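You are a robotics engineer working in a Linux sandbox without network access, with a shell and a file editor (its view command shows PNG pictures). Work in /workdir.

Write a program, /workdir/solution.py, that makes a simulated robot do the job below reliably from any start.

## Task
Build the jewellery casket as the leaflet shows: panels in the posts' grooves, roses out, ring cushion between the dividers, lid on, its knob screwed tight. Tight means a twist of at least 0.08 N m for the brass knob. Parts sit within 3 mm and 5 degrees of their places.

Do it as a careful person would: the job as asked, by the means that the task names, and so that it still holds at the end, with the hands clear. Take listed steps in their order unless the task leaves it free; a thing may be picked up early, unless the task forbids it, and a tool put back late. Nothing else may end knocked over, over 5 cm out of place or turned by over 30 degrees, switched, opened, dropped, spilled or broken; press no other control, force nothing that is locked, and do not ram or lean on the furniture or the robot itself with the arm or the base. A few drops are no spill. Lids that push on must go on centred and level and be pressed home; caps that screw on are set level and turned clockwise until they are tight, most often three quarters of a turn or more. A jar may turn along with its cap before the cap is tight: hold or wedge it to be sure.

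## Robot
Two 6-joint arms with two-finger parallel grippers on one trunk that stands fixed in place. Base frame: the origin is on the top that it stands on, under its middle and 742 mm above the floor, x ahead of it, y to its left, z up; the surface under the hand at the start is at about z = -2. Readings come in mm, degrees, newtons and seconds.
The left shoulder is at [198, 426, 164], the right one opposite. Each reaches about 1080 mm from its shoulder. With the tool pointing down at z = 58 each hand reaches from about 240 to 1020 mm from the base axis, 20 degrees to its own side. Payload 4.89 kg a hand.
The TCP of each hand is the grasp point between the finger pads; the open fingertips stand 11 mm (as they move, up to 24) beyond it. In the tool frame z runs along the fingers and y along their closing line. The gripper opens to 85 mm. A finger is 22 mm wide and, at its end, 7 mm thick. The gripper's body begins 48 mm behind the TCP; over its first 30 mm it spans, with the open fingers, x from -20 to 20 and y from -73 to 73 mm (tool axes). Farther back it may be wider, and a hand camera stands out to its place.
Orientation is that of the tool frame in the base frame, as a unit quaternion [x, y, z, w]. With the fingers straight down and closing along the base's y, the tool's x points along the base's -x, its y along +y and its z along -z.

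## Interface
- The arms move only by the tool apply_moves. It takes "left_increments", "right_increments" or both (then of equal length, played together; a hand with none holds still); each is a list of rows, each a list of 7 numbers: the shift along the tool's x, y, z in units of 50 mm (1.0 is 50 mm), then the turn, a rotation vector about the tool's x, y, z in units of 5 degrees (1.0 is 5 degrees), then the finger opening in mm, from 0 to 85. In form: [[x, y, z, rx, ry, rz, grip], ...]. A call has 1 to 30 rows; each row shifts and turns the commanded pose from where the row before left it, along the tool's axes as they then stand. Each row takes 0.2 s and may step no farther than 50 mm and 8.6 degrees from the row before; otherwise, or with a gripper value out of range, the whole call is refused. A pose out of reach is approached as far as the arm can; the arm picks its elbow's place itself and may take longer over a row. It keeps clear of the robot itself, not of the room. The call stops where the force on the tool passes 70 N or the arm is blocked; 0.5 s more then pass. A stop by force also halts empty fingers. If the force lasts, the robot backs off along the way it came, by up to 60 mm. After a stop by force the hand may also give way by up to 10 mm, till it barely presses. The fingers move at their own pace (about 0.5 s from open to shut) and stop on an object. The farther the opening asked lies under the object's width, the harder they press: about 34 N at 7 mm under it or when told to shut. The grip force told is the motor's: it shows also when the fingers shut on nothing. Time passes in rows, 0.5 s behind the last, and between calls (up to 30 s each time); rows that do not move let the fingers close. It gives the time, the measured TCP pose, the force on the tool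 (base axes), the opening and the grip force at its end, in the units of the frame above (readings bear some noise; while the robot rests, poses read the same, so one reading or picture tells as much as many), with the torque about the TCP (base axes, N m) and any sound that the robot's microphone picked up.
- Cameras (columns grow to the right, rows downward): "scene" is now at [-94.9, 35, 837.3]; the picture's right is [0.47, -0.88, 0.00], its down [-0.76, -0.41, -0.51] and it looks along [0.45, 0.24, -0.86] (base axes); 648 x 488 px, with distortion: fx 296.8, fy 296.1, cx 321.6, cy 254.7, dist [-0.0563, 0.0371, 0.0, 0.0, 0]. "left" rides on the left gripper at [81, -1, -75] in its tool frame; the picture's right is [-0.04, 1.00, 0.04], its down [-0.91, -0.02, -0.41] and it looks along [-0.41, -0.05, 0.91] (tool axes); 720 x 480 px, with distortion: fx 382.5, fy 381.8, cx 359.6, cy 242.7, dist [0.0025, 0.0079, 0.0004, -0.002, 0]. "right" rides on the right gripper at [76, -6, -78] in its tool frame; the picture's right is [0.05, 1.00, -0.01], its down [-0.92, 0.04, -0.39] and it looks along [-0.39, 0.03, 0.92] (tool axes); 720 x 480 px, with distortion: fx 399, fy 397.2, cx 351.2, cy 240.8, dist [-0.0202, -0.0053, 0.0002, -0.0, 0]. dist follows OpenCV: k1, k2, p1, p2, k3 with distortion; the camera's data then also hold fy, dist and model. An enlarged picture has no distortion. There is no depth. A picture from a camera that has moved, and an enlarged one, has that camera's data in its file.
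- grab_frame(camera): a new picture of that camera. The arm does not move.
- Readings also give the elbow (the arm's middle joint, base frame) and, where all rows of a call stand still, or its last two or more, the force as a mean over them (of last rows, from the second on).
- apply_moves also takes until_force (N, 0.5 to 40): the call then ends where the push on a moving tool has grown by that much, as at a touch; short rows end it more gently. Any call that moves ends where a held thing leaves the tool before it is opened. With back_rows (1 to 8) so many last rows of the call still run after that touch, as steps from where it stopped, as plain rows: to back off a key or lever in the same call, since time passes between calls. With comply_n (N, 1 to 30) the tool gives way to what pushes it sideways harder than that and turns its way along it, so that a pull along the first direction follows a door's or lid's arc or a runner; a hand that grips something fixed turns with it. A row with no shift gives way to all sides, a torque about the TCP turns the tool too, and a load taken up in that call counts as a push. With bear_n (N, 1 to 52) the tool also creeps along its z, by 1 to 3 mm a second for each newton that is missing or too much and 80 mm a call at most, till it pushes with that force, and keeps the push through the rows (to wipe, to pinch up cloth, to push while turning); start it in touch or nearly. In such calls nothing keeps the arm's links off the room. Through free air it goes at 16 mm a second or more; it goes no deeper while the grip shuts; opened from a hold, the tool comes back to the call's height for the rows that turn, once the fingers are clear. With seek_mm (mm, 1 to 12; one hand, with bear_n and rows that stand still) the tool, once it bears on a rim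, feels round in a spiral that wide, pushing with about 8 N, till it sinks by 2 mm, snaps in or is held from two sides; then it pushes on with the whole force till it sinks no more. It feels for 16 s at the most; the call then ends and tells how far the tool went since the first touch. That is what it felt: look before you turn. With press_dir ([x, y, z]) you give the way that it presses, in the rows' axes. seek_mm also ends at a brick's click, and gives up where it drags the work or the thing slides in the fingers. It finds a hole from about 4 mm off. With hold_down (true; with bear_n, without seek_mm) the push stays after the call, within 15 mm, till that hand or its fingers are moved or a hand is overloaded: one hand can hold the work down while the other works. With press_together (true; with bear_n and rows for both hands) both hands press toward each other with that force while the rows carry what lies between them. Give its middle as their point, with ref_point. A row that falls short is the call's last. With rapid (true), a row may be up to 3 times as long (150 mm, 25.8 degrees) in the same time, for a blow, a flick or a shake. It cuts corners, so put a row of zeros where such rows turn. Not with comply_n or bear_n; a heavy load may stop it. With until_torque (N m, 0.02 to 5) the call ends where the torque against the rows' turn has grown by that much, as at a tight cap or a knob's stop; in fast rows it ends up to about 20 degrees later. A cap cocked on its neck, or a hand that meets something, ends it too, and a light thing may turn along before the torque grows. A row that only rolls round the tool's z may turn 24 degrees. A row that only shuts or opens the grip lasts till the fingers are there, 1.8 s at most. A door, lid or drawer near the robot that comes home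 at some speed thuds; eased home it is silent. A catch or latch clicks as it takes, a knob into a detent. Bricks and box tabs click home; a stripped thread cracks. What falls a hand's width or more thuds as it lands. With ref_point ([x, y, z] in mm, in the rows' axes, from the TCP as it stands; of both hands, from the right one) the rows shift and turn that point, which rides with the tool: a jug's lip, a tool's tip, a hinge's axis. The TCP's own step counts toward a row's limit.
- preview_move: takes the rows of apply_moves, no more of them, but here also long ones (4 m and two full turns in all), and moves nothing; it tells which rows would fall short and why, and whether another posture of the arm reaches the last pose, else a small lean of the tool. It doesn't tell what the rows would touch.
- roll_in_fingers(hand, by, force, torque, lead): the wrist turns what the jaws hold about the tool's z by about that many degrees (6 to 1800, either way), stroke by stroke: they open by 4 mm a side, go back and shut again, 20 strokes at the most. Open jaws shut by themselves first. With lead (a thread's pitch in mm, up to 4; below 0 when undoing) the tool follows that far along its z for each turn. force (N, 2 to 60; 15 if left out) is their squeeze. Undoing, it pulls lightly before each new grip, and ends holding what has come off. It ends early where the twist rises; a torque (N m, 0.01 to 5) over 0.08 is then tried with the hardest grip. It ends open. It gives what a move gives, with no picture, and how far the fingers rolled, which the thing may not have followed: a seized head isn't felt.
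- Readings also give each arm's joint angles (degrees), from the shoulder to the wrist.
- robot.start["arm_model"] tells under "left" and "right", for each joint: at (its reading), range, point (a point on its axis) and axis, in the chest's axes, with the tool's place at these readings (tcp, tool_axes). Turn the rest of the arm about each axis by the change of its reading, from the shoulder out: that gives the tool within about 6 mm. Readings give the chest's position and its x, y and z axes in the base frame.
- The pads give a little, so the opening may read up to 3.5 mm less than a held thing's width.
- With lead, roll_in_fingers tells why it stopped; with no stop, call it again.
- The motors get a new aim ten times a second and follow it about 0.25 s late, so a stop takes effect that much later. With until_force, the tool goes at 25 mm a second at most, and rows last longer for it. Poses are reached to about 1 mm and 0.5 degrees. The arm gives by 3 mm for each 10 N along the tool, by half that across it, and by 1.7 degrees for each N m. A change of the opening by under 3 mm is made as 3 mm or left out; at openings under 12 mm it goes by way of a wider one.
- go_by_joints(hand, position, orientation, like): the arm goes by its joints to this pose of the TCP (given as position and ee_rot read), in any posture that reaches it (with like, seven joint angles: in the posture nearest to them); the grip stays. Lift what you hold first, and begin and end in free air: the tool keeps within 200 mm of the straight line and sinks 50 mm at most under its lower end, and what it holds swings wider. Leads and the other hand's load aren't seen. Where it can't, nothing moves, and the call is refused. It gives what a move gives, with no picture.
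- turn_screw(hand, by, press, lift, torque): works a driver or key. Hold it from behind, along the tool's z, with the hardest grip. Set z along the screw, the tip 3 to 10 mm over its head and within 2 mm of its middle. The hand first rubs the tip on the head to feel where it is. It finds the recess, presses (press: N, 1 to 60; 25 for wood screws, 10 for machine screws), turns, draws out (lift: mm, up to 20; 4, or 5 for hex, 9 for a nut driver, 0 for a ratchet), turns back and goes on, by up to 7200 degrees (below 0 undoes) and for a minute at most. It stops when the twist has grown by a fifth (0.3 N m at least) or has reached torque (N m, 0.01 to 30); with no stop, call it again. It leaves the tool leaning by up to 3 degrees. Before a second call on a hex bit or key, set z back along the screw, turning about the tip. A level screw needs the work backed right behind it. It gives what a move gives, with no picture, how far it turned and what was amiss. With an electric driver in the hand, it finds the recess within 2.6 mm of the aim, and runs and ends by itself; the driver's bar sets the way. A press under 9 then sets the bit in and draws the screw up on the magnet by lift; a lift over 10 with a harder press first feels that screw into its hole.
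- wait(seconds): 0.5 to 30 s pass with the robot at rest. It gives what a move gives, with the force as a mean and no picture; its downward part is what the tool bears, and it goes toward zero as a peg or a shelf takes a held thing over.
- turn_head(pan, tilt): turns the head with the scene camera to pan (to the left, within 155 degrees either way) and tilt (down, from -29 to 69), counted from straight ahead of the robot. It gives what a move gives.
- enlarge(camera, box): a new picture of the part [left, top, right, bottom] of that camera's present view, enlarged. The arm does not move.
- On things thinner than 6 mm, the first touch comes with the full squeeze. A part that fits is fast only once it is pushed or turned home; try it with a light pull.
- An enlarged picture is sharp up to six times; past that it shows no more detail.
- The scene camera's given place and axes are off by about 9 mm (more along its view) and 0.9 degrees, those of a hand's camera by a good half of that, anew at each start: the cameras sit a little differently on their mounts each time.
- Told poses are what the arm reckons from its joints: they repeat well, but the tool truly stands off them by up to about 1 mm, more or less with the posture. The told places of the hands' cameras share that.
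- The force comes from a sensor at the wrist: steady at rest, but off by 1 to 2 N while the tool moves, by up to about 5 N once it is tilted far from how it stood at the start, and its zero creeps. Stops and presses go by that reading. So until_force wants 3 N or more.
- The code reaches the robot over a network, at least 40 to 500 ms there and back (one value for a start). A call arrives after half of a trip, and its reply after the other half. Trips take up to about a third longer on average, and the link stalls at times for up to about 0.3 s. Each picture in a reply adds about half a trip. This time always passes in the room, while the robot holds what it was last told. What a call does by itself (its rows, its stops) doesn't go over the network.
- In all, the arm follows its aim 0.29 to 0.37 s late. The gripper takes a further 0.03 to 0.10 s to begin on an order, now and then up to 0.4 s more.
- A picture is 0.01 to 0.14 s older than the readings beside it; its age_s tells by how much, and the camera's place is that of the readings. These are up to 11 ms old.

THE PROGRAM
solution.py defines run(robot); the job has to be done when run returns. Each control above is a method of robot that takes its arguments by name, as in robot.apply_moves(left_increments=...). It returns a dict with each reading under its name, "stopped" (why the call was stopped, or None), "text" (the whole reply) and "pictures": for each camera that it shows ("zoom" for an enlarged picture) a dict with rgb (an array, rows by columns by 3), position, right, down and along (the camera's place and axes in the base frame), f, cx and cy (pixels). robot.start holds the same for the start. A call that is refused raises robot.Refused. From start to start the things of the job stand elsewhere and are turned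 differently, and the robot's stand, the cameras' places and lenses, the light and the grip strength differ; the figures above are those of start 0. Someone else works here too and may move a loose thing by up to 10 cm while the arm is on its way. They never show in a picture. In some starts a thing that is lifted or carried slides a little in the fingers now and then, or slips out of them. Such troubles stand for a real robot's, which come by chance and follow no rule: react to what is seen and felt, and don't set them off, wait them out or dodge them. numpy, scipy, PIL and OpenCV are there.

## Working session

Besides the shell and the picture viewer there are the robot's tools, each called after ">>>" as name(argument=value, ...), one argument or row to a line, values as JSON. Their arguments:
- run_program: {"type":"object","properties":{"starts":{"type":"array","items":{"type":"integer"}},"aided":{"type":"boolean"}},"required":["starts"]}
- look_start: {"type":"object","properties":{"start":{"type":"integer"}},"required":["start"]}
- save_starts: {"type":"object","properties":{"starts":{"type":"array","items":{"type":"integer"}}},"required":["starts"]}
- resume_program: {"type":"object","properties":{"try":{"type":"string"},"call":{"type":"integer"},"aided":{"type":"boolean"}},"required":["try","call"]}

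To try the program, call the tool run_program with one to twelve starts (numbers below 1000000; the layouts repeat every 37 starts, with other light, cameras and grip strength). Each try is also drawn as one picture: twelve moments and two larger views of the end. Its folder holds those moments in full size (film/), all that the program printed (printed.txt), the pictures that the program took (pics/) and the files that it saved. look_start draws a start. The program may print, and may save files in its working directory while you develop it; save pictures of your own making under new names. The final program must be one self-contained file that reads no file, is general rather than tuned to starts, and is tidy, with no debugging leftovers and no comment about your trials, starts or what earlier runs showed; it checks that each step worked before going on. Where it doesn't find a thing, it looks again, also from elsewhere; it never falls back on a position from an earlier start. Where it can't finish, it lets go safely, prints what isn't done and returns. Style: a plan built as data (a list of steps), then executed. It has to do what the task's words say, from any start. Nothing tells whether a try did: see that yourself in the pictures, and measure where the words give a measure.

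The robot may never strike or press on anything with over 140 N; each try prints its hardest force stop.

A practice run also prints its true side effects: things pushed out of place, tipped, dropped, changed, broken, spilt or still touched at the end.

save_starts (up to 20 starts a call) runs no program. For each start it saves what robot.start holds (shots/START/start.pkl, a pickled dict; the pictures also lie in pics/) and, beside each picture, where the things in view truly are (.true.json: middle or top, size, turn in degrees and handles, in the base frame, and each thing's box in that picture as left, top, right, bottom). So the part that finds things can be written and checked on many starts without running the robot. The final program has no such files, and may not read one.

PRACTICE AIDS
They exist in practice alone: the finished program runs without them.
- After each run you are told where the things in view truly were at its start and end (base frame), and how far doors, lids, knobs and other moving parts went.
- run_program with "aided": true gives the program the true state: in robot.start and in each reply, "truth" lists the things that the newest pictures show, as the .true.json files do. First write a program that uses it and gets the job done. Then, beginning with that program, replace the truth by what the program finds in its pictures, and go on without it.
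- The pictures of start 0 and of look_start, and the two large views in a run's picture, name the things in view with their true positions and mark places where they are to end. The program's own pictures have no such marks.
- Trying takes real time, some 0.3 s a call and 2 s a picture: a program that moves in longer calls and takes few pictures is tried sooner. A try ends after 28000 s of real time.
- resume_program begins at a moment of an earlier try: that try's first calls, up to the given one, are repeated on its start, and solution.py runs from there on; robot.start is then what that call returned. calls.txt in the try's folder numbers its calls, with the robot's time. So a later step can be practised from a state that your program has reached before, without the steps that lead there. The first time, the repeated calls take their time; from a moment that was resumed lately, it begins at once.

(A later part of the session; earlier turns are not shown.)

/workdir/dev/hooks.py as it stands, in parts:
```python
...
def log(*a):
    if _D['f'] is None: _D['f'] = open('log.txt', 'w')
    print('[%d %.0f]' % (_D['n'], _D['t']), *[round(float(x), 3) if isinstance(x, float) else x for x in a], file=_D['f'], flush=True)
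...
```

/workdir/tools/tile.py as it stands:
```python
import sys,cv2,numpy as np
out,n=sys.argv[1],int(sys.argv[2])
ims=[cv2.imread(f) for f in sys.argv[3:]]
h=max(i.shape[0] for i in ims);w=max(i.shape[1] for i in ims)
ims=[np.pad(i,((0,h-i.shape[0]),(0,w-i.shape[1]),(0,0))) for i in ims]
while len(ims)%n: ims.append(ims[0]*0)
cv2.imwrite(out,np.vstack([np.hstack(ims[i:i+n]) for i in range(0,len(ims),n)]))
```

```bash
cd /workdir; grep -v "grooves \[0\|inlay" runs/007_start0/log.txt | cut -c1-170 | head -40;  grep -v "grooves \[0\|inlay\|standing\|rose\|settle" runs/007_start9/log.txt | cut -c1-170 | head -150
```

```text
[0 0] ==== STEP 0 park the right arm
[1 4] ==== STEP 1 find the work board
[4 10] plinth match 0.735
[4 10] lid match 0.54
[4 10] board (424.5 324.9 4.5 yaw -128.0 tilt 0.0) (304.2 127.0 4.5 yaw 52.0 tilt 0.0)
[4 10] ==== STEP 2 calibrate the hand camera
[40 54] calibration [ 1.68  4.01  7.91  0.09 -0.27  0.19] (303.3 124.9 16.6 yaw 50.6 tilt 0.5) 1.004 [0.21 0.26 0.24 0.22 0.21 0.17 0.17 0.17 0.2  0.29 0.25 0.2 ]
[49 65] plinth match 0.946
[49 65] plinth (425.3 320.3 6.9 yaw 50.6 tilt 0.0) 0.764 0.706 0.222
[49 65] ==== STEP 3 find the parts
[98 136] lid match 0.842
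[98 136] lid (303.2 124.8 17.2 yaw 50.6 tilt 0.1) 0.89
[98 136] standing cushion match 0.39 fit 0.27 cover 0.51 (663.7 475.0 8.6 yaw 140.3 tilt 0.1)
[98 136] standing cushion match 0.37 fit 0.19 cover 0.79 (630.2 304.6 8.3 yaw 127.8 tilt 0.1)
[98 136] standing cushion match 0.37 fit 0.29 cover 0.42 (657.3 467.2 8.6 yaw 140.3 tilt 0.1)
[98 136] standing cushion match 0.37 fit 0.24 cover 0.00 (238.0 222.9 5.9 yaw 62.6 tilt 0.1)
[98 136] standing cushion match 0.37 fit 0.43 cover 0.42 (212.8 236.8 7.6 yaw 62.3 tilt 0.1)
[98 136] grooves [np.float64(0.13), np.float64(0.14), np.float64(0.12), np.float64(0.11)]
[98 136] standing post match 0.47 fit 0.14 cover 0.50 (336.9 392.4 6.2 yaw 134.8 tilt 0.1)
[98 136] grooves [np.float64(0.22), np.float64(0.22), np.float64(0.23), np.float64(0.23)]
[98 136] standing post match 0.44 fit 0.23 cover 0.86 (170.6 164.0 8.0 yaw -83.3 tilt 0.1)
[98 136] grooves [np.float64(0.25), np.float64(0.25), np.float64(0.23), np.float64(0.22)]
[98 136] standing post match 0.44 fit 0.25 cover 0.75 (309.1 362.7 9.6 yaw 140.0 tilt 0.1)
[98 136] grooves [np.float64(0.16), np.float64(0.15), np.float64(0.15), np.float64(0.16)]
[98 136] standing post match 0.38 fit 0.16 cover 0.46 (367.6 434.3 7.4 yaw 57.1 tilt 0.1)
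[98 136] grooves [np.float64(0.16), np.float64(0.17), np.float64(0.16), np.float64(0.14)]
[98 136] standing post match 0.37 fit 0.17 cover 0.57 (694.6 290.1 4.5 yaw -129.2 tilt 0.2)
[98 136] grooves [np.float64(0.19), np.float64(0.18), np.float64(0.2), np.float64(0.21)]
[98 136] standing post match 0.37 fit 0.21 cover 1.00 (489.2 110.2 6.0 yaw 39.6 tilt 0.3)
[98 136] grooves [np.float64(0.32), np.float64(0.33), np.float64(0.33), np.float64(0.33)]
[98 136] standing post match 0.37 fit 0.33 cover 0.67 (208.6 237.8 8.5 yaw 137.8 tilt 0.5)
[98 136] grooves [np.float64(0.18), np.float64(0.19), np.float64(0.19), np.float64(0.19)]
[98 136] standing post match 0.36 fit 0.19 cover 0.50 (188.9 182.1 6.1 yaw 37.2 tilt 0.0)
[98 136] standing long panel match 0.54 fit 0.75 cover 1.00 (647.1 443.1 7.7 yaw 61.2 tilt 0.3)
[98 136] standing long panel match 0.54 fit 0.69 cover 1.00 (597.5 462.3 7.7 yaw 50.4 tilt 0.3)
[98 136] standing short panel match 0.67 fit 0.77 cover 1.00 (497.2 533.7 8.1 yaw 54.8 tilt 0.6)
[98 136] standing divider match 0.39 fit 0.71 cover 1.00 (557.0 507.6 7.5 yaw 50.6 tilt 0.3)
[98 136] standing divider match 0.38 fit 0.68 cover 1.00 (486.5 565.7 7.0 yaw 50.8 tilt 0.3)
[98 136] standing knob match 0.69 fit 0.64 cover 1.00 (158.3 167.1 9.6 yaw 50.2 tilt 0.3)
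[98 136] rose [-0.4  -0.15]
[0 0] ==== STEP 0 park the right arm
[1 4] ==== STEP 1 find the work board
[4 9] plinth match 0.767
[4 9] lid match 0.687
[4 9] board (427.7 233.7 4.5 yaw -140.0 tilt 0.0) (271.9 75.6 4.5 yaw -149.0 tilt 0.0)
[4 9] ==== STEP 2 calibrate the hand camera
[40 55] calibration [ 7.13 -3.37  0.73 -0.48  0.09 -0.3 ] (284.0 82.2 15.6 yaw -149.9 tilt 0.4) 0.984 [0.15 0.21 0.28 0.26 0.27 0.2  0.16 0.3  0.14 0.18 0.13 0.25]
[49 66] plinth match 0.914
[49 66] plinth (434.0 239.6 5.9 yaw -139.5 tilt 0.0) 0.788 0.741 0.077
[49 66] ==== STEP 3 find the parts
[94 107] lid match 0.821
[94 107] lid (284.0 82.3 15.5 yaw 30.2 tilt 0.2) 0.905
[94 107] grooves [np.float64(0.06), np.float64(0.06), np.float64(0.05), np.float64(0.07)]
[94 107] grooves [np.float64(0.5), np.float64(0.61), np.float64(0.71), np.float64(0.59)]
[94 107] grooves [np.float64(0.43), np.float64(0.54), np.float64(0.62), np.float64(0.51)]
[94 107] grooves [np.float64(0.54), np.float64(0.44), np.float64(0.54), np.float64(0.65)]
[94 107] grooves [np.float64(0.51), np.float64(0.61), np.float64(0.71), np.float64(0.6)]
[94 107] survey ['lid', 'cushion', 'post', 'post', 'post', 'post', 'long panel', 'long panel', 'short panel', 'short panel', 'divider', 'divider', 'knob']
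[94 107] ==== STEP 4 stand a post in the plinth
[94 107] MOVE post (361.6 364.2 7.3 yaw 140.2 tilt 0.3) pitch 0 cost 0.8 (526.7 251.7 11.8 yaw 130.5 tilt 0.0) True
[102 128] measure post 0.90 0.87 [-0.46  0.36 -0.3   0.21  0.28 -1.05] (361.8 363.7 7.0 yaw 139.2 tilt 0.2)
[105 135] feel 27.5 of 28.0 False 4.0 [ 0.  -0.1  0.9] [ 0.02 -0.01 -0.01] [0.32 0.19]
[106 136] gripped 17.5 [-0.5  0.5  0.7] [-0.52  0.12 -0.54  0.28  0.18  0.16]
[108 136] measure post 0.92 0.92 [-0.13 -0.15 -0.04  0.02 -0.12 -0.04] (361.7 363.7 7.2 yaw 139.2 tilt 0.1)
[108 136] hold [ 0.17  0.04 61.79 -0.4  -0.16 -0.12] loose [-0.22 -0.3  -0.63  0.27  0.08 -0.39]
[109 139] lifted 17.5 [-0.3 -0.2 -0.1]
[113 143] measure post 0.91 0.91 [-0.12 -0.24 -0.19 -0.16  0.07 -0.34] (527.4 251.3 49.2 yaw 130.4 tilt 0.1)
[113 143] hold [-0.06 -0.07 61.98 -0.33 -0.32  0.21] loose [-0.14 -0.25 -0.41  0.13  0.03 -0.48]
[114 143] measure plinth 0.76 0.67 [-0.05  0.06 -0.07  0.   -0.   -0.02] (434.1 239.6 5.8 yaw -139.6 tilt 0.0)
[122 157] feel 4.9 of 6.0 False 3.5 [ 0.  -0.4  0.7] [0.06 0.   0.  ] [0.21 0.52]
[122 157] peck 0.0 0.0 sunk 2.60
[123 159] feel 6.2 of 6.5 False 6.0 [-0.8 -0.1  1.2] [ 0.03 -0.11  0.  ] [-0.19 -0.18]
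[124 161] feel 1.9 of 6.2 True 4.0 [-0.1 -0.4  1.1] [0.06 0.   0.01] [ 0.11 -0.38]
[124 161] home? left 0.00 17.5
[125 162] opened 26.9 [-0.3 -0.2  0.7]
[134 172] measure plinth 0.80 0.69 [0.17 0.05 0.01 0.   0.01 0.  ] (434.0 239.4 5.8 yaw -139.6 tilt 0.0)
[134 172] measure post 0.93 0.92 [-0.07  0.25  0.68 -0.12 -0.03  0.11] (526.6 251.4 12.4 yaw 130.6 tilt 0.1)
[134 172] INSPECT post [-0.02  0.08  0.66 -0.11 -0.03  0.11]
[134 172] ==== STEP 5 stand a post in the plinth
[134 172] MOVE post (424.5 418.4 5.7 yaw 60.8 tilt 0.3) pitch 0 cost 1.4 (407.4 149.8 11.7 yaw 40.4 tilt 0.0) True
[142 183] measure post 0.86 0.83 [-0.25 -0.31 -0.03 -0.03 -0.16 -0.88] (424.6 418.0 5.7 yaw 60.0 tilt 0.1)
[148 195] feel 27.6 of 28.0 False 4.0 [ 0.3 -0.1  0.6] [ 0.02  0.04 -0.02] [-0.02  0.45]
[149 196] gripped 17.5 [ 0.  -0.3  0.6] [ 0.23 -0.53  0.01 -0.08  0.09 -0.19]
[151 196] measure post 0.89 0.89 [ 0.2   0.43  0.12 -0.54  0.02  0.17] (424.5 418.4 6.1 yaw 60.3 tilt 0.4)
[151 196] hold [-0.13  0.01 61.07 -0.46 -0.11  0.02] loose [-0.33  0.3  -0.85  0.12 -0.31 -0.68]
[152 199] lifted 17.5 [-0.3 -0.3  0.1]
[156 203] measure post 0.90 0.90 [-0.05  0.06 -0.13 -0.02  0.17  0.05] (407.2 149.7 49.8 yaw 40.5 tilt 0.4)
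[156 203] hold [-0.18 -0.04 61.2  -0.49 -0.28 -0.03] loose [-0.15  0.36 -0.15  0.31  0.   -0.84]
[157 203] measure plinth 0.90 0.86 [-0.38 -0.07 -0.23  0.    0.    0.03] (434.2 239.7 5.6 yaw -139.5 tilt 0.0)
[162 213] feel 5.4 of 6.0 False 3.5 [-0.3  0.4  1.1] [ 0.   -0.01  0.01] [-0.17  0.42]
[162 213] peck 0.0 0.0 sunk 3.09
[163 215] feel 5.8 of 6.0 False 6.0 [-0.4 -0.1  0.9] [ 0.   -0.06  0.  ] [-0.27  0.32]
[164 217] feel 2.2 of 6.6 True 4.0 [-0.5 -0.3  1.1] [ 0.02 -0.08  0.  ] [-0.47  0.52]
[164 217] home? left 0.21 17.5
[165 218] opened 26.9 [-0.3  0.3  0.8]
[174 231] measure plinth 0.82 0.78 [-0.12  0.17  0.3   0.   -0.    0.03] (434.4 239.7 5.9 yaw -139.5 tilt 0.0)
[174 231] measure post 0.90 0.90 [ 0.13 -0.23  0.71  0.06 -0.15  0.05] (408.0 150.0 12.2 yaw 40.5 tilt 0.2)
[174 231] INSPECT post [-0.01 -0.03  0.41  0.06 -0.15  0.02]
[174 231] ==== STEP 6 stand a post in the plinth
[174 231] MOVE post (322.7 330.8 7.5 yaw 40.6 tilt 0.3) pitch 0 cost 1.6 (460.9 329.3 11.8 yaw -139.5 tilt 0.0) True
[182 240] measure post 0.87 0.86 [ 0.09 -0.63 -0.61 -0.16 -0.25 -0.27] (323.2 330.4 6.9 yaw 40.4 tilt 0.2)
[185 247] feel 27.9 of 28.0 False 4.0 [0.  0.2 0.7] [-0.04  0.   -0.02] [ 0.05 -0.02]
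[186 249] gripped 17.5 [0.2 0.2 0.5] [ 0.07  0.24 -0.06  0.1   0.2   0.22]
[188 249] measure post 0.91 0.91 [-0.2  -0.24 -0.11 -0.51  0.25  0.04] (323.4 330.0 7.1 yaw 40.5 tilt 0.7)
[188 249] hold [-0.49  0.11 61.37 -0.61 -0.45 -0.27] loose [-0.16  0.19 -0.18  0.24  0.02 -0.33]
[189 251] lifted 17.5 [ 0.   0.  -0.2]
[191 258] STOPPED stopped in row 30 (left hand): the held thing left the tool; the commanded pose is now the measured one
[191 258] TROUBLE the arm stopped: stopped in row 30 (left hand): the held thing left the tool; the commanded pose is now the measured one
[192 260] opened 16.8 [-0.3 -0.4  0.6]
[238 302] lid match 0.819
[238 302] lid (283.9 82.3 15.5 yaw 30.2 tilt 0.1) 0.904
[238 302] grooves [np.float64(0.06), np.float64(0.05), np.float64(0.06), np.float64(0.06)]
[238 302] grooves [np.float64(0.44), np.float64(0.54), np.float64(0.62), np.float64(0.52)]
[238 302] grooves [np.float64(0.61), np.float64(0.49), np.float64(0.59), np.float64(0.72)]
[238 302] survey ['lid', 'cushion', 'post', 'post', 'long panel', 'long panel', 'short panel', 'short panel', 'divider', 'divider', 'knob']
[238 302] MOVE post (396.5 326.4 6.1 yaw 136.8 tilt 0.3) pitch 0 cost 1.3 (460.9 329.3 11.8 yaw -139.5 tilt 0.0) True
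[246 320] measure post 0.90 0.88 [ 0.05 -0.16  0.29 -0.33 -0.15  0.09] (396.6 326.5 6.4 yaw 136.8 tilt 0.1)
[249 327] feel 27.5 of 28.0 False 4.0 [0.2 0.3 0.8] [-0.05  0.03 -0.01] [ 0.18 -0.16]
[250 328] gripped 17.5 [-0.1 -0.3  1. ] [-0.35  0.02 -0.46  0.17 -0.08  0.28]
[252 328] measure post 0.86 0.86 [-0.19  0.09 -0.42 -0.29  0.18 -0.01] (396.4 326.5 6.2 yaw 136.9 tilt 0.3)
[252 328] hold [ 0.25  0.08 62.09 -0.46 -0.1  -0.27] loose [-0.92  0.36 -1.85 -0.04 -1.04 -0.69]
[253 331] lifted 17.5 [-0.5 -0.3  0.2]
[257 337] measure post 0.90 0.90 [ 0.02  0.18 -0.11  0.23 -0.17 -0.26] (460.8 329.9 49.0 yaw -139.7 tilt 0.2)
[257 337] hold [ 0.26 -0.1  62.21 -0.24  0.06 -0.01] loose [-0.25  0.25 -0.52  0.09 -0.26 -0.79]
[258 337] measure plinth 0.87 0.86 [ 0.43  0.28 -0.09 -0.   -0.    0.05] (434.3 239.2 5.8 yaw -139.4 tilt 0.0)
[260 342] feel 5.8 of 6.0 False 3.5 [ 0.  -0.1  0.8] [0.01 0.01 0.01] [-0.11  0.08]
[260 342] peck 0.0 0.0 sunk 3.15
[261 343] feel 5.8 of 6.0 False 6.0 [-0.3 -0.1  0.5] [ 0.   -0.05  0.01] [0.29 0.18]
[262 345] feel 2.6 of 7.0 True 4.0 [-0.4 -0.1  1.3] [ 0.03 -0.05 -0.01] [ 0.19 -0.02]
[262 345] home? left 0.16 17.5
[263 347] opened 26.9 [-0.3 -0.2  0.8]
[272 357] measure plinth 0.84 0.81 [ 0.1  -0.03  0.14 -0.    0.01 -0.14] (434.2 239.2 6.0 yaw -139.6 tilt 0.0)
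[272 357] measure post 0.89 0.87 [-0.39  0.11 -0.02 -0.1   0.06  0.18] (461.0 329.0 11.7 yaw -139.3 tilt 0.1)
[272 357] INSPECT post [-0.36 -0.05 -0.17 -0.1   0.06  0.33]
[272 357] ==== STEP 7 stand a post in the plinth
[272 357] MOVE post (261.0 280.6 5.9 yaw 92.4 tilt 0.4) pitch 0 cost 2.1 (341.5 227.2 11.8 yaw -49.6 tilt 0.0) True
[280 366] measure post 0.86 0.86 [-0.1  -0.31  0.16 -0.   -0.35 -1.21] (261.3 280.5 6.1 yaw 91.2 tilt 0.1)
[286 377] feel 28.1 of 28.0 False 4.0 [-0.4 -0.2  0.8] [ 0.02 -0.05  0.  ] [0.71 0.25]
[287 379] gripped 17.5 [ 0.  -0.4  0.5] [ 0.01 -0.36 -0.41 -0.09  0.13 -0.2 ]
[289 379] measure post 0.90 0.90 [-0.59 -0.08 -0.03  0.26 -0.22 -0.08] (261.2 280.2 6.4 yaw 91.2 tilt 0.3)
[289 379] hold [-0.22 -0.32 61.65 -0.14  0.13  0.28] loose [-0.05 -0.28 -0.65  0.44 -0.08 -0.07]
[290 381] lifted 17.5 [ 0.1  0.2 -0.3]
[295 391] measure post 0.90 0.90 [ 0.29 -0.38 -0.14 -0.37 -0.14  0.24] (341.7 226.9 49.4 yaw -49.2 tilt 0.3)
[295 391] hold [-0.6  -0.04 61.79 -0.28 -0.24  0.04] loose [ 0.03 -0.16 -0.13 -0.05 -0.07  0.29]
[296 391] measure plinth 0.79 0.78 [-0.52  0.38 -0.28 -0.    0.   -0.03] (434.8 239.2 5.7 yaw -139.6 tilt 0.0)
[299 398] feel 4.5 of 6.0 True 3.5 [-0.1  0.1  0.5] [-0.02 -0.03  0.  ] [-0.13  0.06]
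[299 398] peck 0.0 0.0 sunk 2.04
[300 399] feel 7.1 of 7.1 False 6.0 [-0.1 -0.2  0.6] [0.02 0.   0.01] [-0.13 -0.04]
[301 401] feel 2.8 of 7.0 True 4.0 [-0.1  0.1  0.5] [-0.02 -0.03  0.  ] [-0.43 -0.04]
[301 401] home? left 0.16 17.5
[302 403] opened 26.9 [-0.2  0.   0.5]
[311 415] measure plinth 0.80 0.76 [-0.2  -0.11  0.03 -0.   -0.    0.17] (434.9 239.4 5.7 yaw -139.4 tilt 0.0)
[311 415] measure post 0.95 0.93 [ 0.11  0.19  0.63  0.11 -0.03 -0.6 ] (342.3 227.3 12.2 yaw -50.2 tilt 0.1)
[311 415] INSPECT post [-0.01  0.14  0.6   0.11 -0.03 -0.78]
[311 415] ==== STEP 8 slide a long panel into the grooves
[311 415] MOVE long panel (652.1 329.7 7.1 yaw -139.4 tilt 0.3) pitch 0 cost 1.3 (468.0 200.7 23.7 yaw -139.4 tilt 0.0) True
[319 425] measure long panel 0.87 0.77 [-0.42 -0.05 -0.6   0.17  0.22 -0.1 ] (652.4 330.0 6.5 yaw -139.5 tilt 0.1)
[322 432] feel 27.9 of 28.0 False 4.0 [0.2 0.1 0.6] [-0.01  0.05  0.01] [-0.42 -0.06]
[323 433] gripped 3.8 [-0.5 -0.2  2.3] [ 0.41  0.19 -0.29 -0.05 -0.13 -0.11]
[325 433] measure long panel 0.91 0.91 [ 0.14 -0.26  0.04 -0.18 -0.17 -0.04] (652.3 330.2 6.7 yaw -139.5 tilt 0.2)
[325 433] hold [-0.15  0.02 53.26 -0.14  0.3   0.15] loose [ 0.4  -0.29  3.63  0.23 -0.18  0.02]
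[326 436] lifted 3.8 [ 0.  -0.1 -0.4]
[326 436] grooves [-71.14   0.07  49.46] [71.51  0.09 49.24]
[330 440] measure long panel 0.97 0.97 [ 0.17 -0.02  0.03  0.04 -0.13  0.  ] (468.2 200.6 97.7 yaw -139.5 tilt 0.4)
[330 440] hold [ 0.02  0.05 53.23 -0.1   0.43  0.15] loose [ 0.24 -0.12  1.6   0.12 -0.13 -0.02]
[331 440] measure plinth 0.83 0.82 [ 0.18 -0.81 -0.1   0.   -0.   -0.02] (434.2 239.9 5.6 yaw -139.5 tilt 0.0)
[331 440] grooves [-71.14   0.07  49.46] [71.51  0.09 49.24]
[335 448] feel 4.8 of 6.0 False 3.5 [0.4 0.  0.5] [0.   0.06 0.01] [0.1  0.23]
[335 448] peck 0.0 0.0 sunk 2.36
[336 454] feel 43.1 of 43.5 False 6.0 [0.  0.2 1.1] [-0.01  0.01  0.01] [0.3  0.13]
[337 455] feel 1.2 of 6.2 True 4.0 [ 0.3 -0.4  1.1] [0.03 0.06 0.02] [0.3  0.33]
[337 455] home? left 0.56 3.8
[338 457] opened 12.9 [-0.1  0.   0.6]
[347 467] measure plinth 0.72 0.61 [ 0.25  0.04  0.4   0.01 -0.    0.03] (434.1 239.7 6.0 yaw -139.4 tilt 0.0)
[347 467] measure long panel 0.91 0.90 [ 0.25 -0.08  1.96  0.19 -0.58 -0.21] (467.0 200.9 25.6 yaw -139.7 tilt 0.6)
[347 467] INSPECT long panel [ 0.21 -0.03  1.55  0.18 -0.58 -0.23]
[347 467] ==== STEP 9 slide a long panel into the grooves
[347 467] MOVE long panel (623.1 363.8 7.0 yaw -139.5 tilt 0.4) pitch 0 cost 2.0 (400.9 278.5 24.0 yaw 40.6 tilt 0.0) True
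[355 476] measure long panel 0.88 0.78 [-0.41 -0.17 -0.48 -0.19  0.35 -0.02] (623.3 364.1 6.5 yaw -139.5 tilt 0.0)
[361 487] feel 27.3 of 28.0 False 4.0 [-0.3 -0.3  0.8] [ 0.04 -0.05  0.  ] [-0.03 -0.33]
[362 489] gripped 3.8 [ 0.4 -0.1  1.9] [-0.04 -0.35 -0.78  0.09  0.06 -0.12]
[364 489] measure long panel 0.90 0.90 [ 0.02  0.36  0.05 -0.18 -0.19  0.01] (623.2 363.8 6.8 yaw -139.4 tilt 0.3)
[364 489] hold [ 0.01  0.08 53.75 -0.28  0.14  0.11] loose [ 0.28 -0.27  3.77  0.23 -0.14 -0.03]
[365 491] lifted 3.8 [ 0.1 -0.1 -0.1]
[365 491] grooves [-71.32  -0.05  49.42] [71.64 -0.09 48.64]
[370 504] measure long panel 0.98 0.98 [-0.    0.07  0.03  0.09 -0.13 -0.01] (401.5 278.9 98.8 yaw 40.5 tilt 0.2)
[370 504] hold [ 0.01  0.01 53.71 -0.19  0.26  0.11] loose [ 1.43 -0.05  0.83  0.11 -0.85 -0.09]
[371 504] measure plinth 0.79 0.75 [ 0.21  1.02 -0.1  -0.   -0.   -0.14] (434.6 238.8 5.9 yaw -139.6 tilt 0.0)
[371 504] grooves [-71.31  -0.06  49.41] [71.63 -0.09 48.63]
[379 518] feel 5.8 of 6.0 False 3.5 [-0.2  0.2  0.5] [-0.02 -0.02  0.02] [-0.26  0.13]
```

```bash
cd /workdir && cat > tools/lg.sh <<'EOF'
#!/bin/bash
# lg.sh RUN [from-pattern] [n]
grep -v "grooves \[np\|inlay\|standing\|rose \[\|settle" /workdir/runs/$1/log.txt | cut -c1-${W:-160} | sed -n "/${2:-STEP 0}/,\$p" | head -${3:-60}
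EOF
chmod +x tools/lg.sh; tools/lg.sh 007_start9 "^.379 518. peck" 60 | grep -v "survey\|lid"; grep settle runs/007_start9/log.txt | head -42 | cut -c1-80; P=runs/007_start0/pics; ls $P | grep png | sed -n 20,36p | tr '\n' ' '; python tools/tile.py view/a.png 4 $(ls $P/*left.png | sed -n 18,29p)
```

```text
[379 518] peck 0.0 0.0 sunk 3.73
[380 523] feel 41.4 of 42.1 False 6.0 [-0.3 -0.4  0.8] [ 0.07 -0.03  0.01] [-0.16  0.03]
[381 525] feel 2.4 of 7.5 True 4.0 [-0.3 -0.2  1.1] [ 0.03 -0.06  0.  ] [-0.06  0.03]
[381 525] home? left 0.49 3.8
[382 527] opened 12.9 [0.  0.2 0.8]
[391 539] measure plinth 0.77 0.70 [-0.17 -0.68  0.3  -0.   -0.    0.07] (434.3 239.4 6.2 yaw -139.5 tilt 0.0)
[391 539] measure long panel 0.93 0.92 [ 0.    0.29  0.52  0.11 -0.45 -0.  ] (401.5 277.9 24.4 yaw 40.6 tilt 0.4)
[391 539] INSPECT long panel [ 0.04 -0.47  0.23  0.11 -0.45 -0.08]
[391 539] MOVE short panel (593.8 397.8 6.3 yaw -166.4 tilt 0.5) pitch 0 cost 1.4 (374.7 188.6 24.2 yaw 130.5 tilt 0.0) True
[399 548] measure short panel 0.94 0.93 [-0.36 -0.41  0.45 -0.38 -0.    0.09] (594.0 398.3 6.8 yaw -166.3 tilt 0.2)
[402 555] feel 27.8 of 28.0 False 4.0 [-0.1  0.2  1. ] [-0.03  0.    0.02] [ 0.03 -0.06]
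[403 557] gripped 3.8 [-0.3  0.7  1.1] [-0.2  -0.27 -0.3  -0.25 -0.1   0.06]
[405 557] measure short panel 0.91 0.91 [ 0.03 -0.08 -0.01 -0.33 -0.01 -0.04] (593.5 398.1 6.9 yaw -166.2 tilt 0.1)
[405 557] hold [ 0.31  0.12 53.32 -0.08  0.1  -0.02] loose [ 0.02  0.01 -0.61  0.06 -0.43  0.16]
[406 559] lifted 3.8 [-0.2  0.   0.4]
[406 559] grooves [-44.09   0.18  49.16] [44.03  0.01 49.35]
[410 565] measure short panel 0.90 0.90 [-0.11  0.03 -0.05  0.06  0.03 -0.01] (374.6 188.7 99.5 yaw 130.4 tilt 0.3)
[410 565] hold [ 0.2   0.09 53.37 -0.02  0.07 -0.01] loose [-1.15  0.36 -4.51 -0.33 -0.56 -0.09]
[411 565] measure plinth 0.77 0.74 [-0.22 -0.01  0.28  0.    0.    0.16] (434.4 239.6 6.5 yaw -139.1 tilt 0.0)
[411 565] grooves [-44.25   0.27  48.64] [44.06 -0.52 48.82]
[418 577] feel 1.7 of 6.0 True 3.5 [0.1 0.1 1.3] [-0.02  0.03  0.  ] [ 0.12 -0.04]
[418 577] peck 0.0 0.0 sunk -0.18
[426 590] feel 5.6 of 6.0 False 3.5 [-0.1 -0.1  0.7] [0.   0.01 0.  ] [0.19 0.15]
[426 590] peck 0.6 0.0 sunk 3.42
[427 596] feel 41.0 of 42.4 False 6.0 [-0.5  0.1  0.5] [-0.02 -0.06  0.02] [-0.01  0.15]
[428 598] feel 2.1 of 8.0 True 4.0 [-0.5  0.3  1.5] [-0.04 -0.07  0.  ] [-0.21  0.15]
[428 598] home? left 0.59 3.8
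[429 599] opened 12.9 [-0.4  0.1  0.7]
[438 610] measure plinth 0.25 0.18 [ 0.05 -0.71  0.46  0.    0.   -0.63] (433.9 240.1 7.0 yaw -138.1 tilt 0.5)
[438 610] TROUBLE the plinth is not where it was thought to be
[439 611] opened 85.0 [ 0.4  0.1 -0.3]
[485 654] MOVE short panel (506.6 500.4 6.4 yaw 40.5 tilt 0.2) pitch 0 cost 1.5 (493.3 290.5 24.5 yaw -49.6 tilt 0.0) True
[493 666] measure short panel 0.88 0.82 [ 0.22  0.11  0.03  0.06 -0.01  0.03] (506.7 500.6 6.4 yaw 40.5 tilt 0.1)
[496 673] feel 27.2 of 28.0 False 4.0 [-0.1  0.2  0.7] [-0.04 -0.01  0.  ] [-0.    0.25]
[497 675] gripped 3.8 [ 0.1 -0.2  0.6] [-0.21  0.09 -0.7  -0.16 -0.22  0.02]
[499 675] measure short panel 0.95 0.95 [-0.05  0.31  0.06  0.41  0.08 -0.04] (506.2 500.6 6.5 yaw 40.5 tilt 0.3)
[499 675] hold [ 0.46  0.07 53.65 -0.25  0.29  0.02] loose [-0.58  0.22  2.48 -0.18 -0.34  0.09]
[500 677] lifted 3.8 [-0.1  0.  -0.3]
[500 677] grooves [-44.1    0.68  48.09] [44.08 -0.56 48.92]
[504 684] measure short panel 0.92 0.92 [ 0.05  0.07  0.04  0.21 -0.07 -0.11] (493.7 290.8 98.8 yaw -50.2 tilt 0.4)
[504 684] hold [ 0.41  0.13 53.61 -0.46  0.23  0.13] loose [-0.87  0.33  3.8  -0.28 -0.71  0.13]
[505 684] measure plinth 0.25 0.24 [-0.07 -0.57  0.48  0.    0.   -0.27] (434.1 240.0 7.0 yaw -137.7 tilt 0.5)
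[505 684] TROUBLE the plinth is not where it was thought to be
[104 131] settle 0.37 [-0.31  0.21  0.15  0.28  0.18  0.16]
[115 145] settle 0.30 [ 0.02  0.39 -0.7   0.12  0.09  0.06]
[116 147] settle 0.32 [-0.05  0.33 -0.5   0.02  0.06  0.06]
[117 148] settle 0.49 [ 0.17 -0.4   0.11  0.02  0.06  0.06]
[118 150] settle 0.63 [-0.07  0.19  0.   -0.19 -0.39  0.06]
[119 152] settle 0.63 [-0.07  0.19  0.1  -0.19 -0.39  0.06]
[120 153] settle 0.68 [ 0.09 -0.46  0.21  0.04  0.31  0.06]
[144 187] settle 0.56 [-0.38  0.4  -0.19 -0.08  0.09 -0.29]
[145 188] settle 0.68 [ 0.5  -0.46 -0.09 -0.08  0.09  0.23]
[146 190] settle 0.77 [-0.18  0.75 -0.29  0.35 -0.2   0.22]
[147 191] settle 0.57 [ 0.47 -0.32 -0.29 -0.08  0.09 -0.19]
[158 206] settle 0.32 [-0.33 -0.17 -0.91 -0.24  0.04  0.1 ]
[159 208] settle 0.72 [-0.19 -0.18  0.29  0.35 -0.23  0.07]
[160 209] settle 0.58 [ 0.46 -0.02 -0.3  -0.24  0.04  0.1 ]
[161 211] settle 0.18 [-0.11 -0.11 -0.21 -0.24  0.04  0.1 ]
[184 244] settle 0.39 [0.08 0.38 0.14 0.1  0.2  0.22]
[248 324] settle 0.39 [-0.36  0.16  0.24  0.17 -0.08  0.28]
[259 340] settle 0.21 [ 0.05 -0.02 -0.25  0.09 -0.16 -0.17]
[282 369] settle 0.50 [-0.19 -0.47 -0.01 -0.2   0.13 -0.2 ]
[283 371] settle 0.84 [0.39 0.75 0.18 0.37 0.02 0.25]
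[284 372] settle 0.81 [-0.79 -0.18  0.29  0.37  0.02  0.25]
[285 374] settle 0.33 [ 0.21 -0.26 -0.51 -0.09  0.13 -0.2 ]
[297 394] settle 0.34 [-0.29 -0.21 -0.46 -0.24 -0.01  0.18]
[298 395] settle 0.28 [-0.14 -0.07 -0.16 -0.24 -0.01  0.18]
[321 428] settle 0.12 [ 0.11 -0.06 -0.09 -0.05 -0.13 -0.11]
[332 443] settle 0.73 [ 0.08 -0.53 -0.14  0.1  -0.09  0.09]
[333 444] settle 0.63 [-0.42  0.36 -0.04  0.1  -0.09  0.09]
[334 446] settle 0.17 [ 0.13  0.03 -0.14  0.1  -0.09  0.09]
[357 479] settle 0.66 [-0.2  -0.62 -0.08 -0.34 -0.1  -0.11]
[358 481] settle 0.99 [ 0.13  0.98  0.02  0.2   0.1  -0.12]
[359 482] settle 0.57 [ 0.23 -0.52  0.02 -0.27  0.05  0.25]
[360 484] settle 0.55 [ 0.31 -0.45 -0.48 -0.23 -0.06  0.25]
[372 506] settle 0.54 [ 0.08 -0.47 -0.27 -0.03  0.18  0.02]
[373 508] settle 0.66 [ 0.15 -0.4  -0.17  0.24 -0.21  0.02]
[374 509] settle 0.81 [-0.33  0.63  0.33 -0.14  0.14  0.03]
[375 511] settle 0.49 [ 0.45 -0.29 -0.27  0.13 -0.25  0.03]
[376 512] settle 0.66 [-0.13  0.54 -0.37 -0.07  0.29  0.02]
[377 514] settle 0.62 [ 0.44 -0.43  0.03  0.09 -0.14  0.02]
[401 552] settle 0.47 [-0.41 -0.22  0.1   0.22 -0.15  0.06]
[412 568] settle 0.56 [ 0.36  0.09 -0.87  0.21 -0.02 -0.33]
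[413 569] settle 0.35 [ 0.28  0.03 -0.68  0.21 -0.02  0.19]
[414 571] settle 0.85 [-0.41 -0.55 -0.28  0.21 -0.02  0.19]
063_left.png 066_left.png 070_left.png 073_left.png 077_left.png 080_left.png 084_left.png 087_left.png 090_left.png 095_left.png 099_left.png 102_left.png 107_left.png 112_left.png 115_left.png 123_left.png 127_left.png 
```

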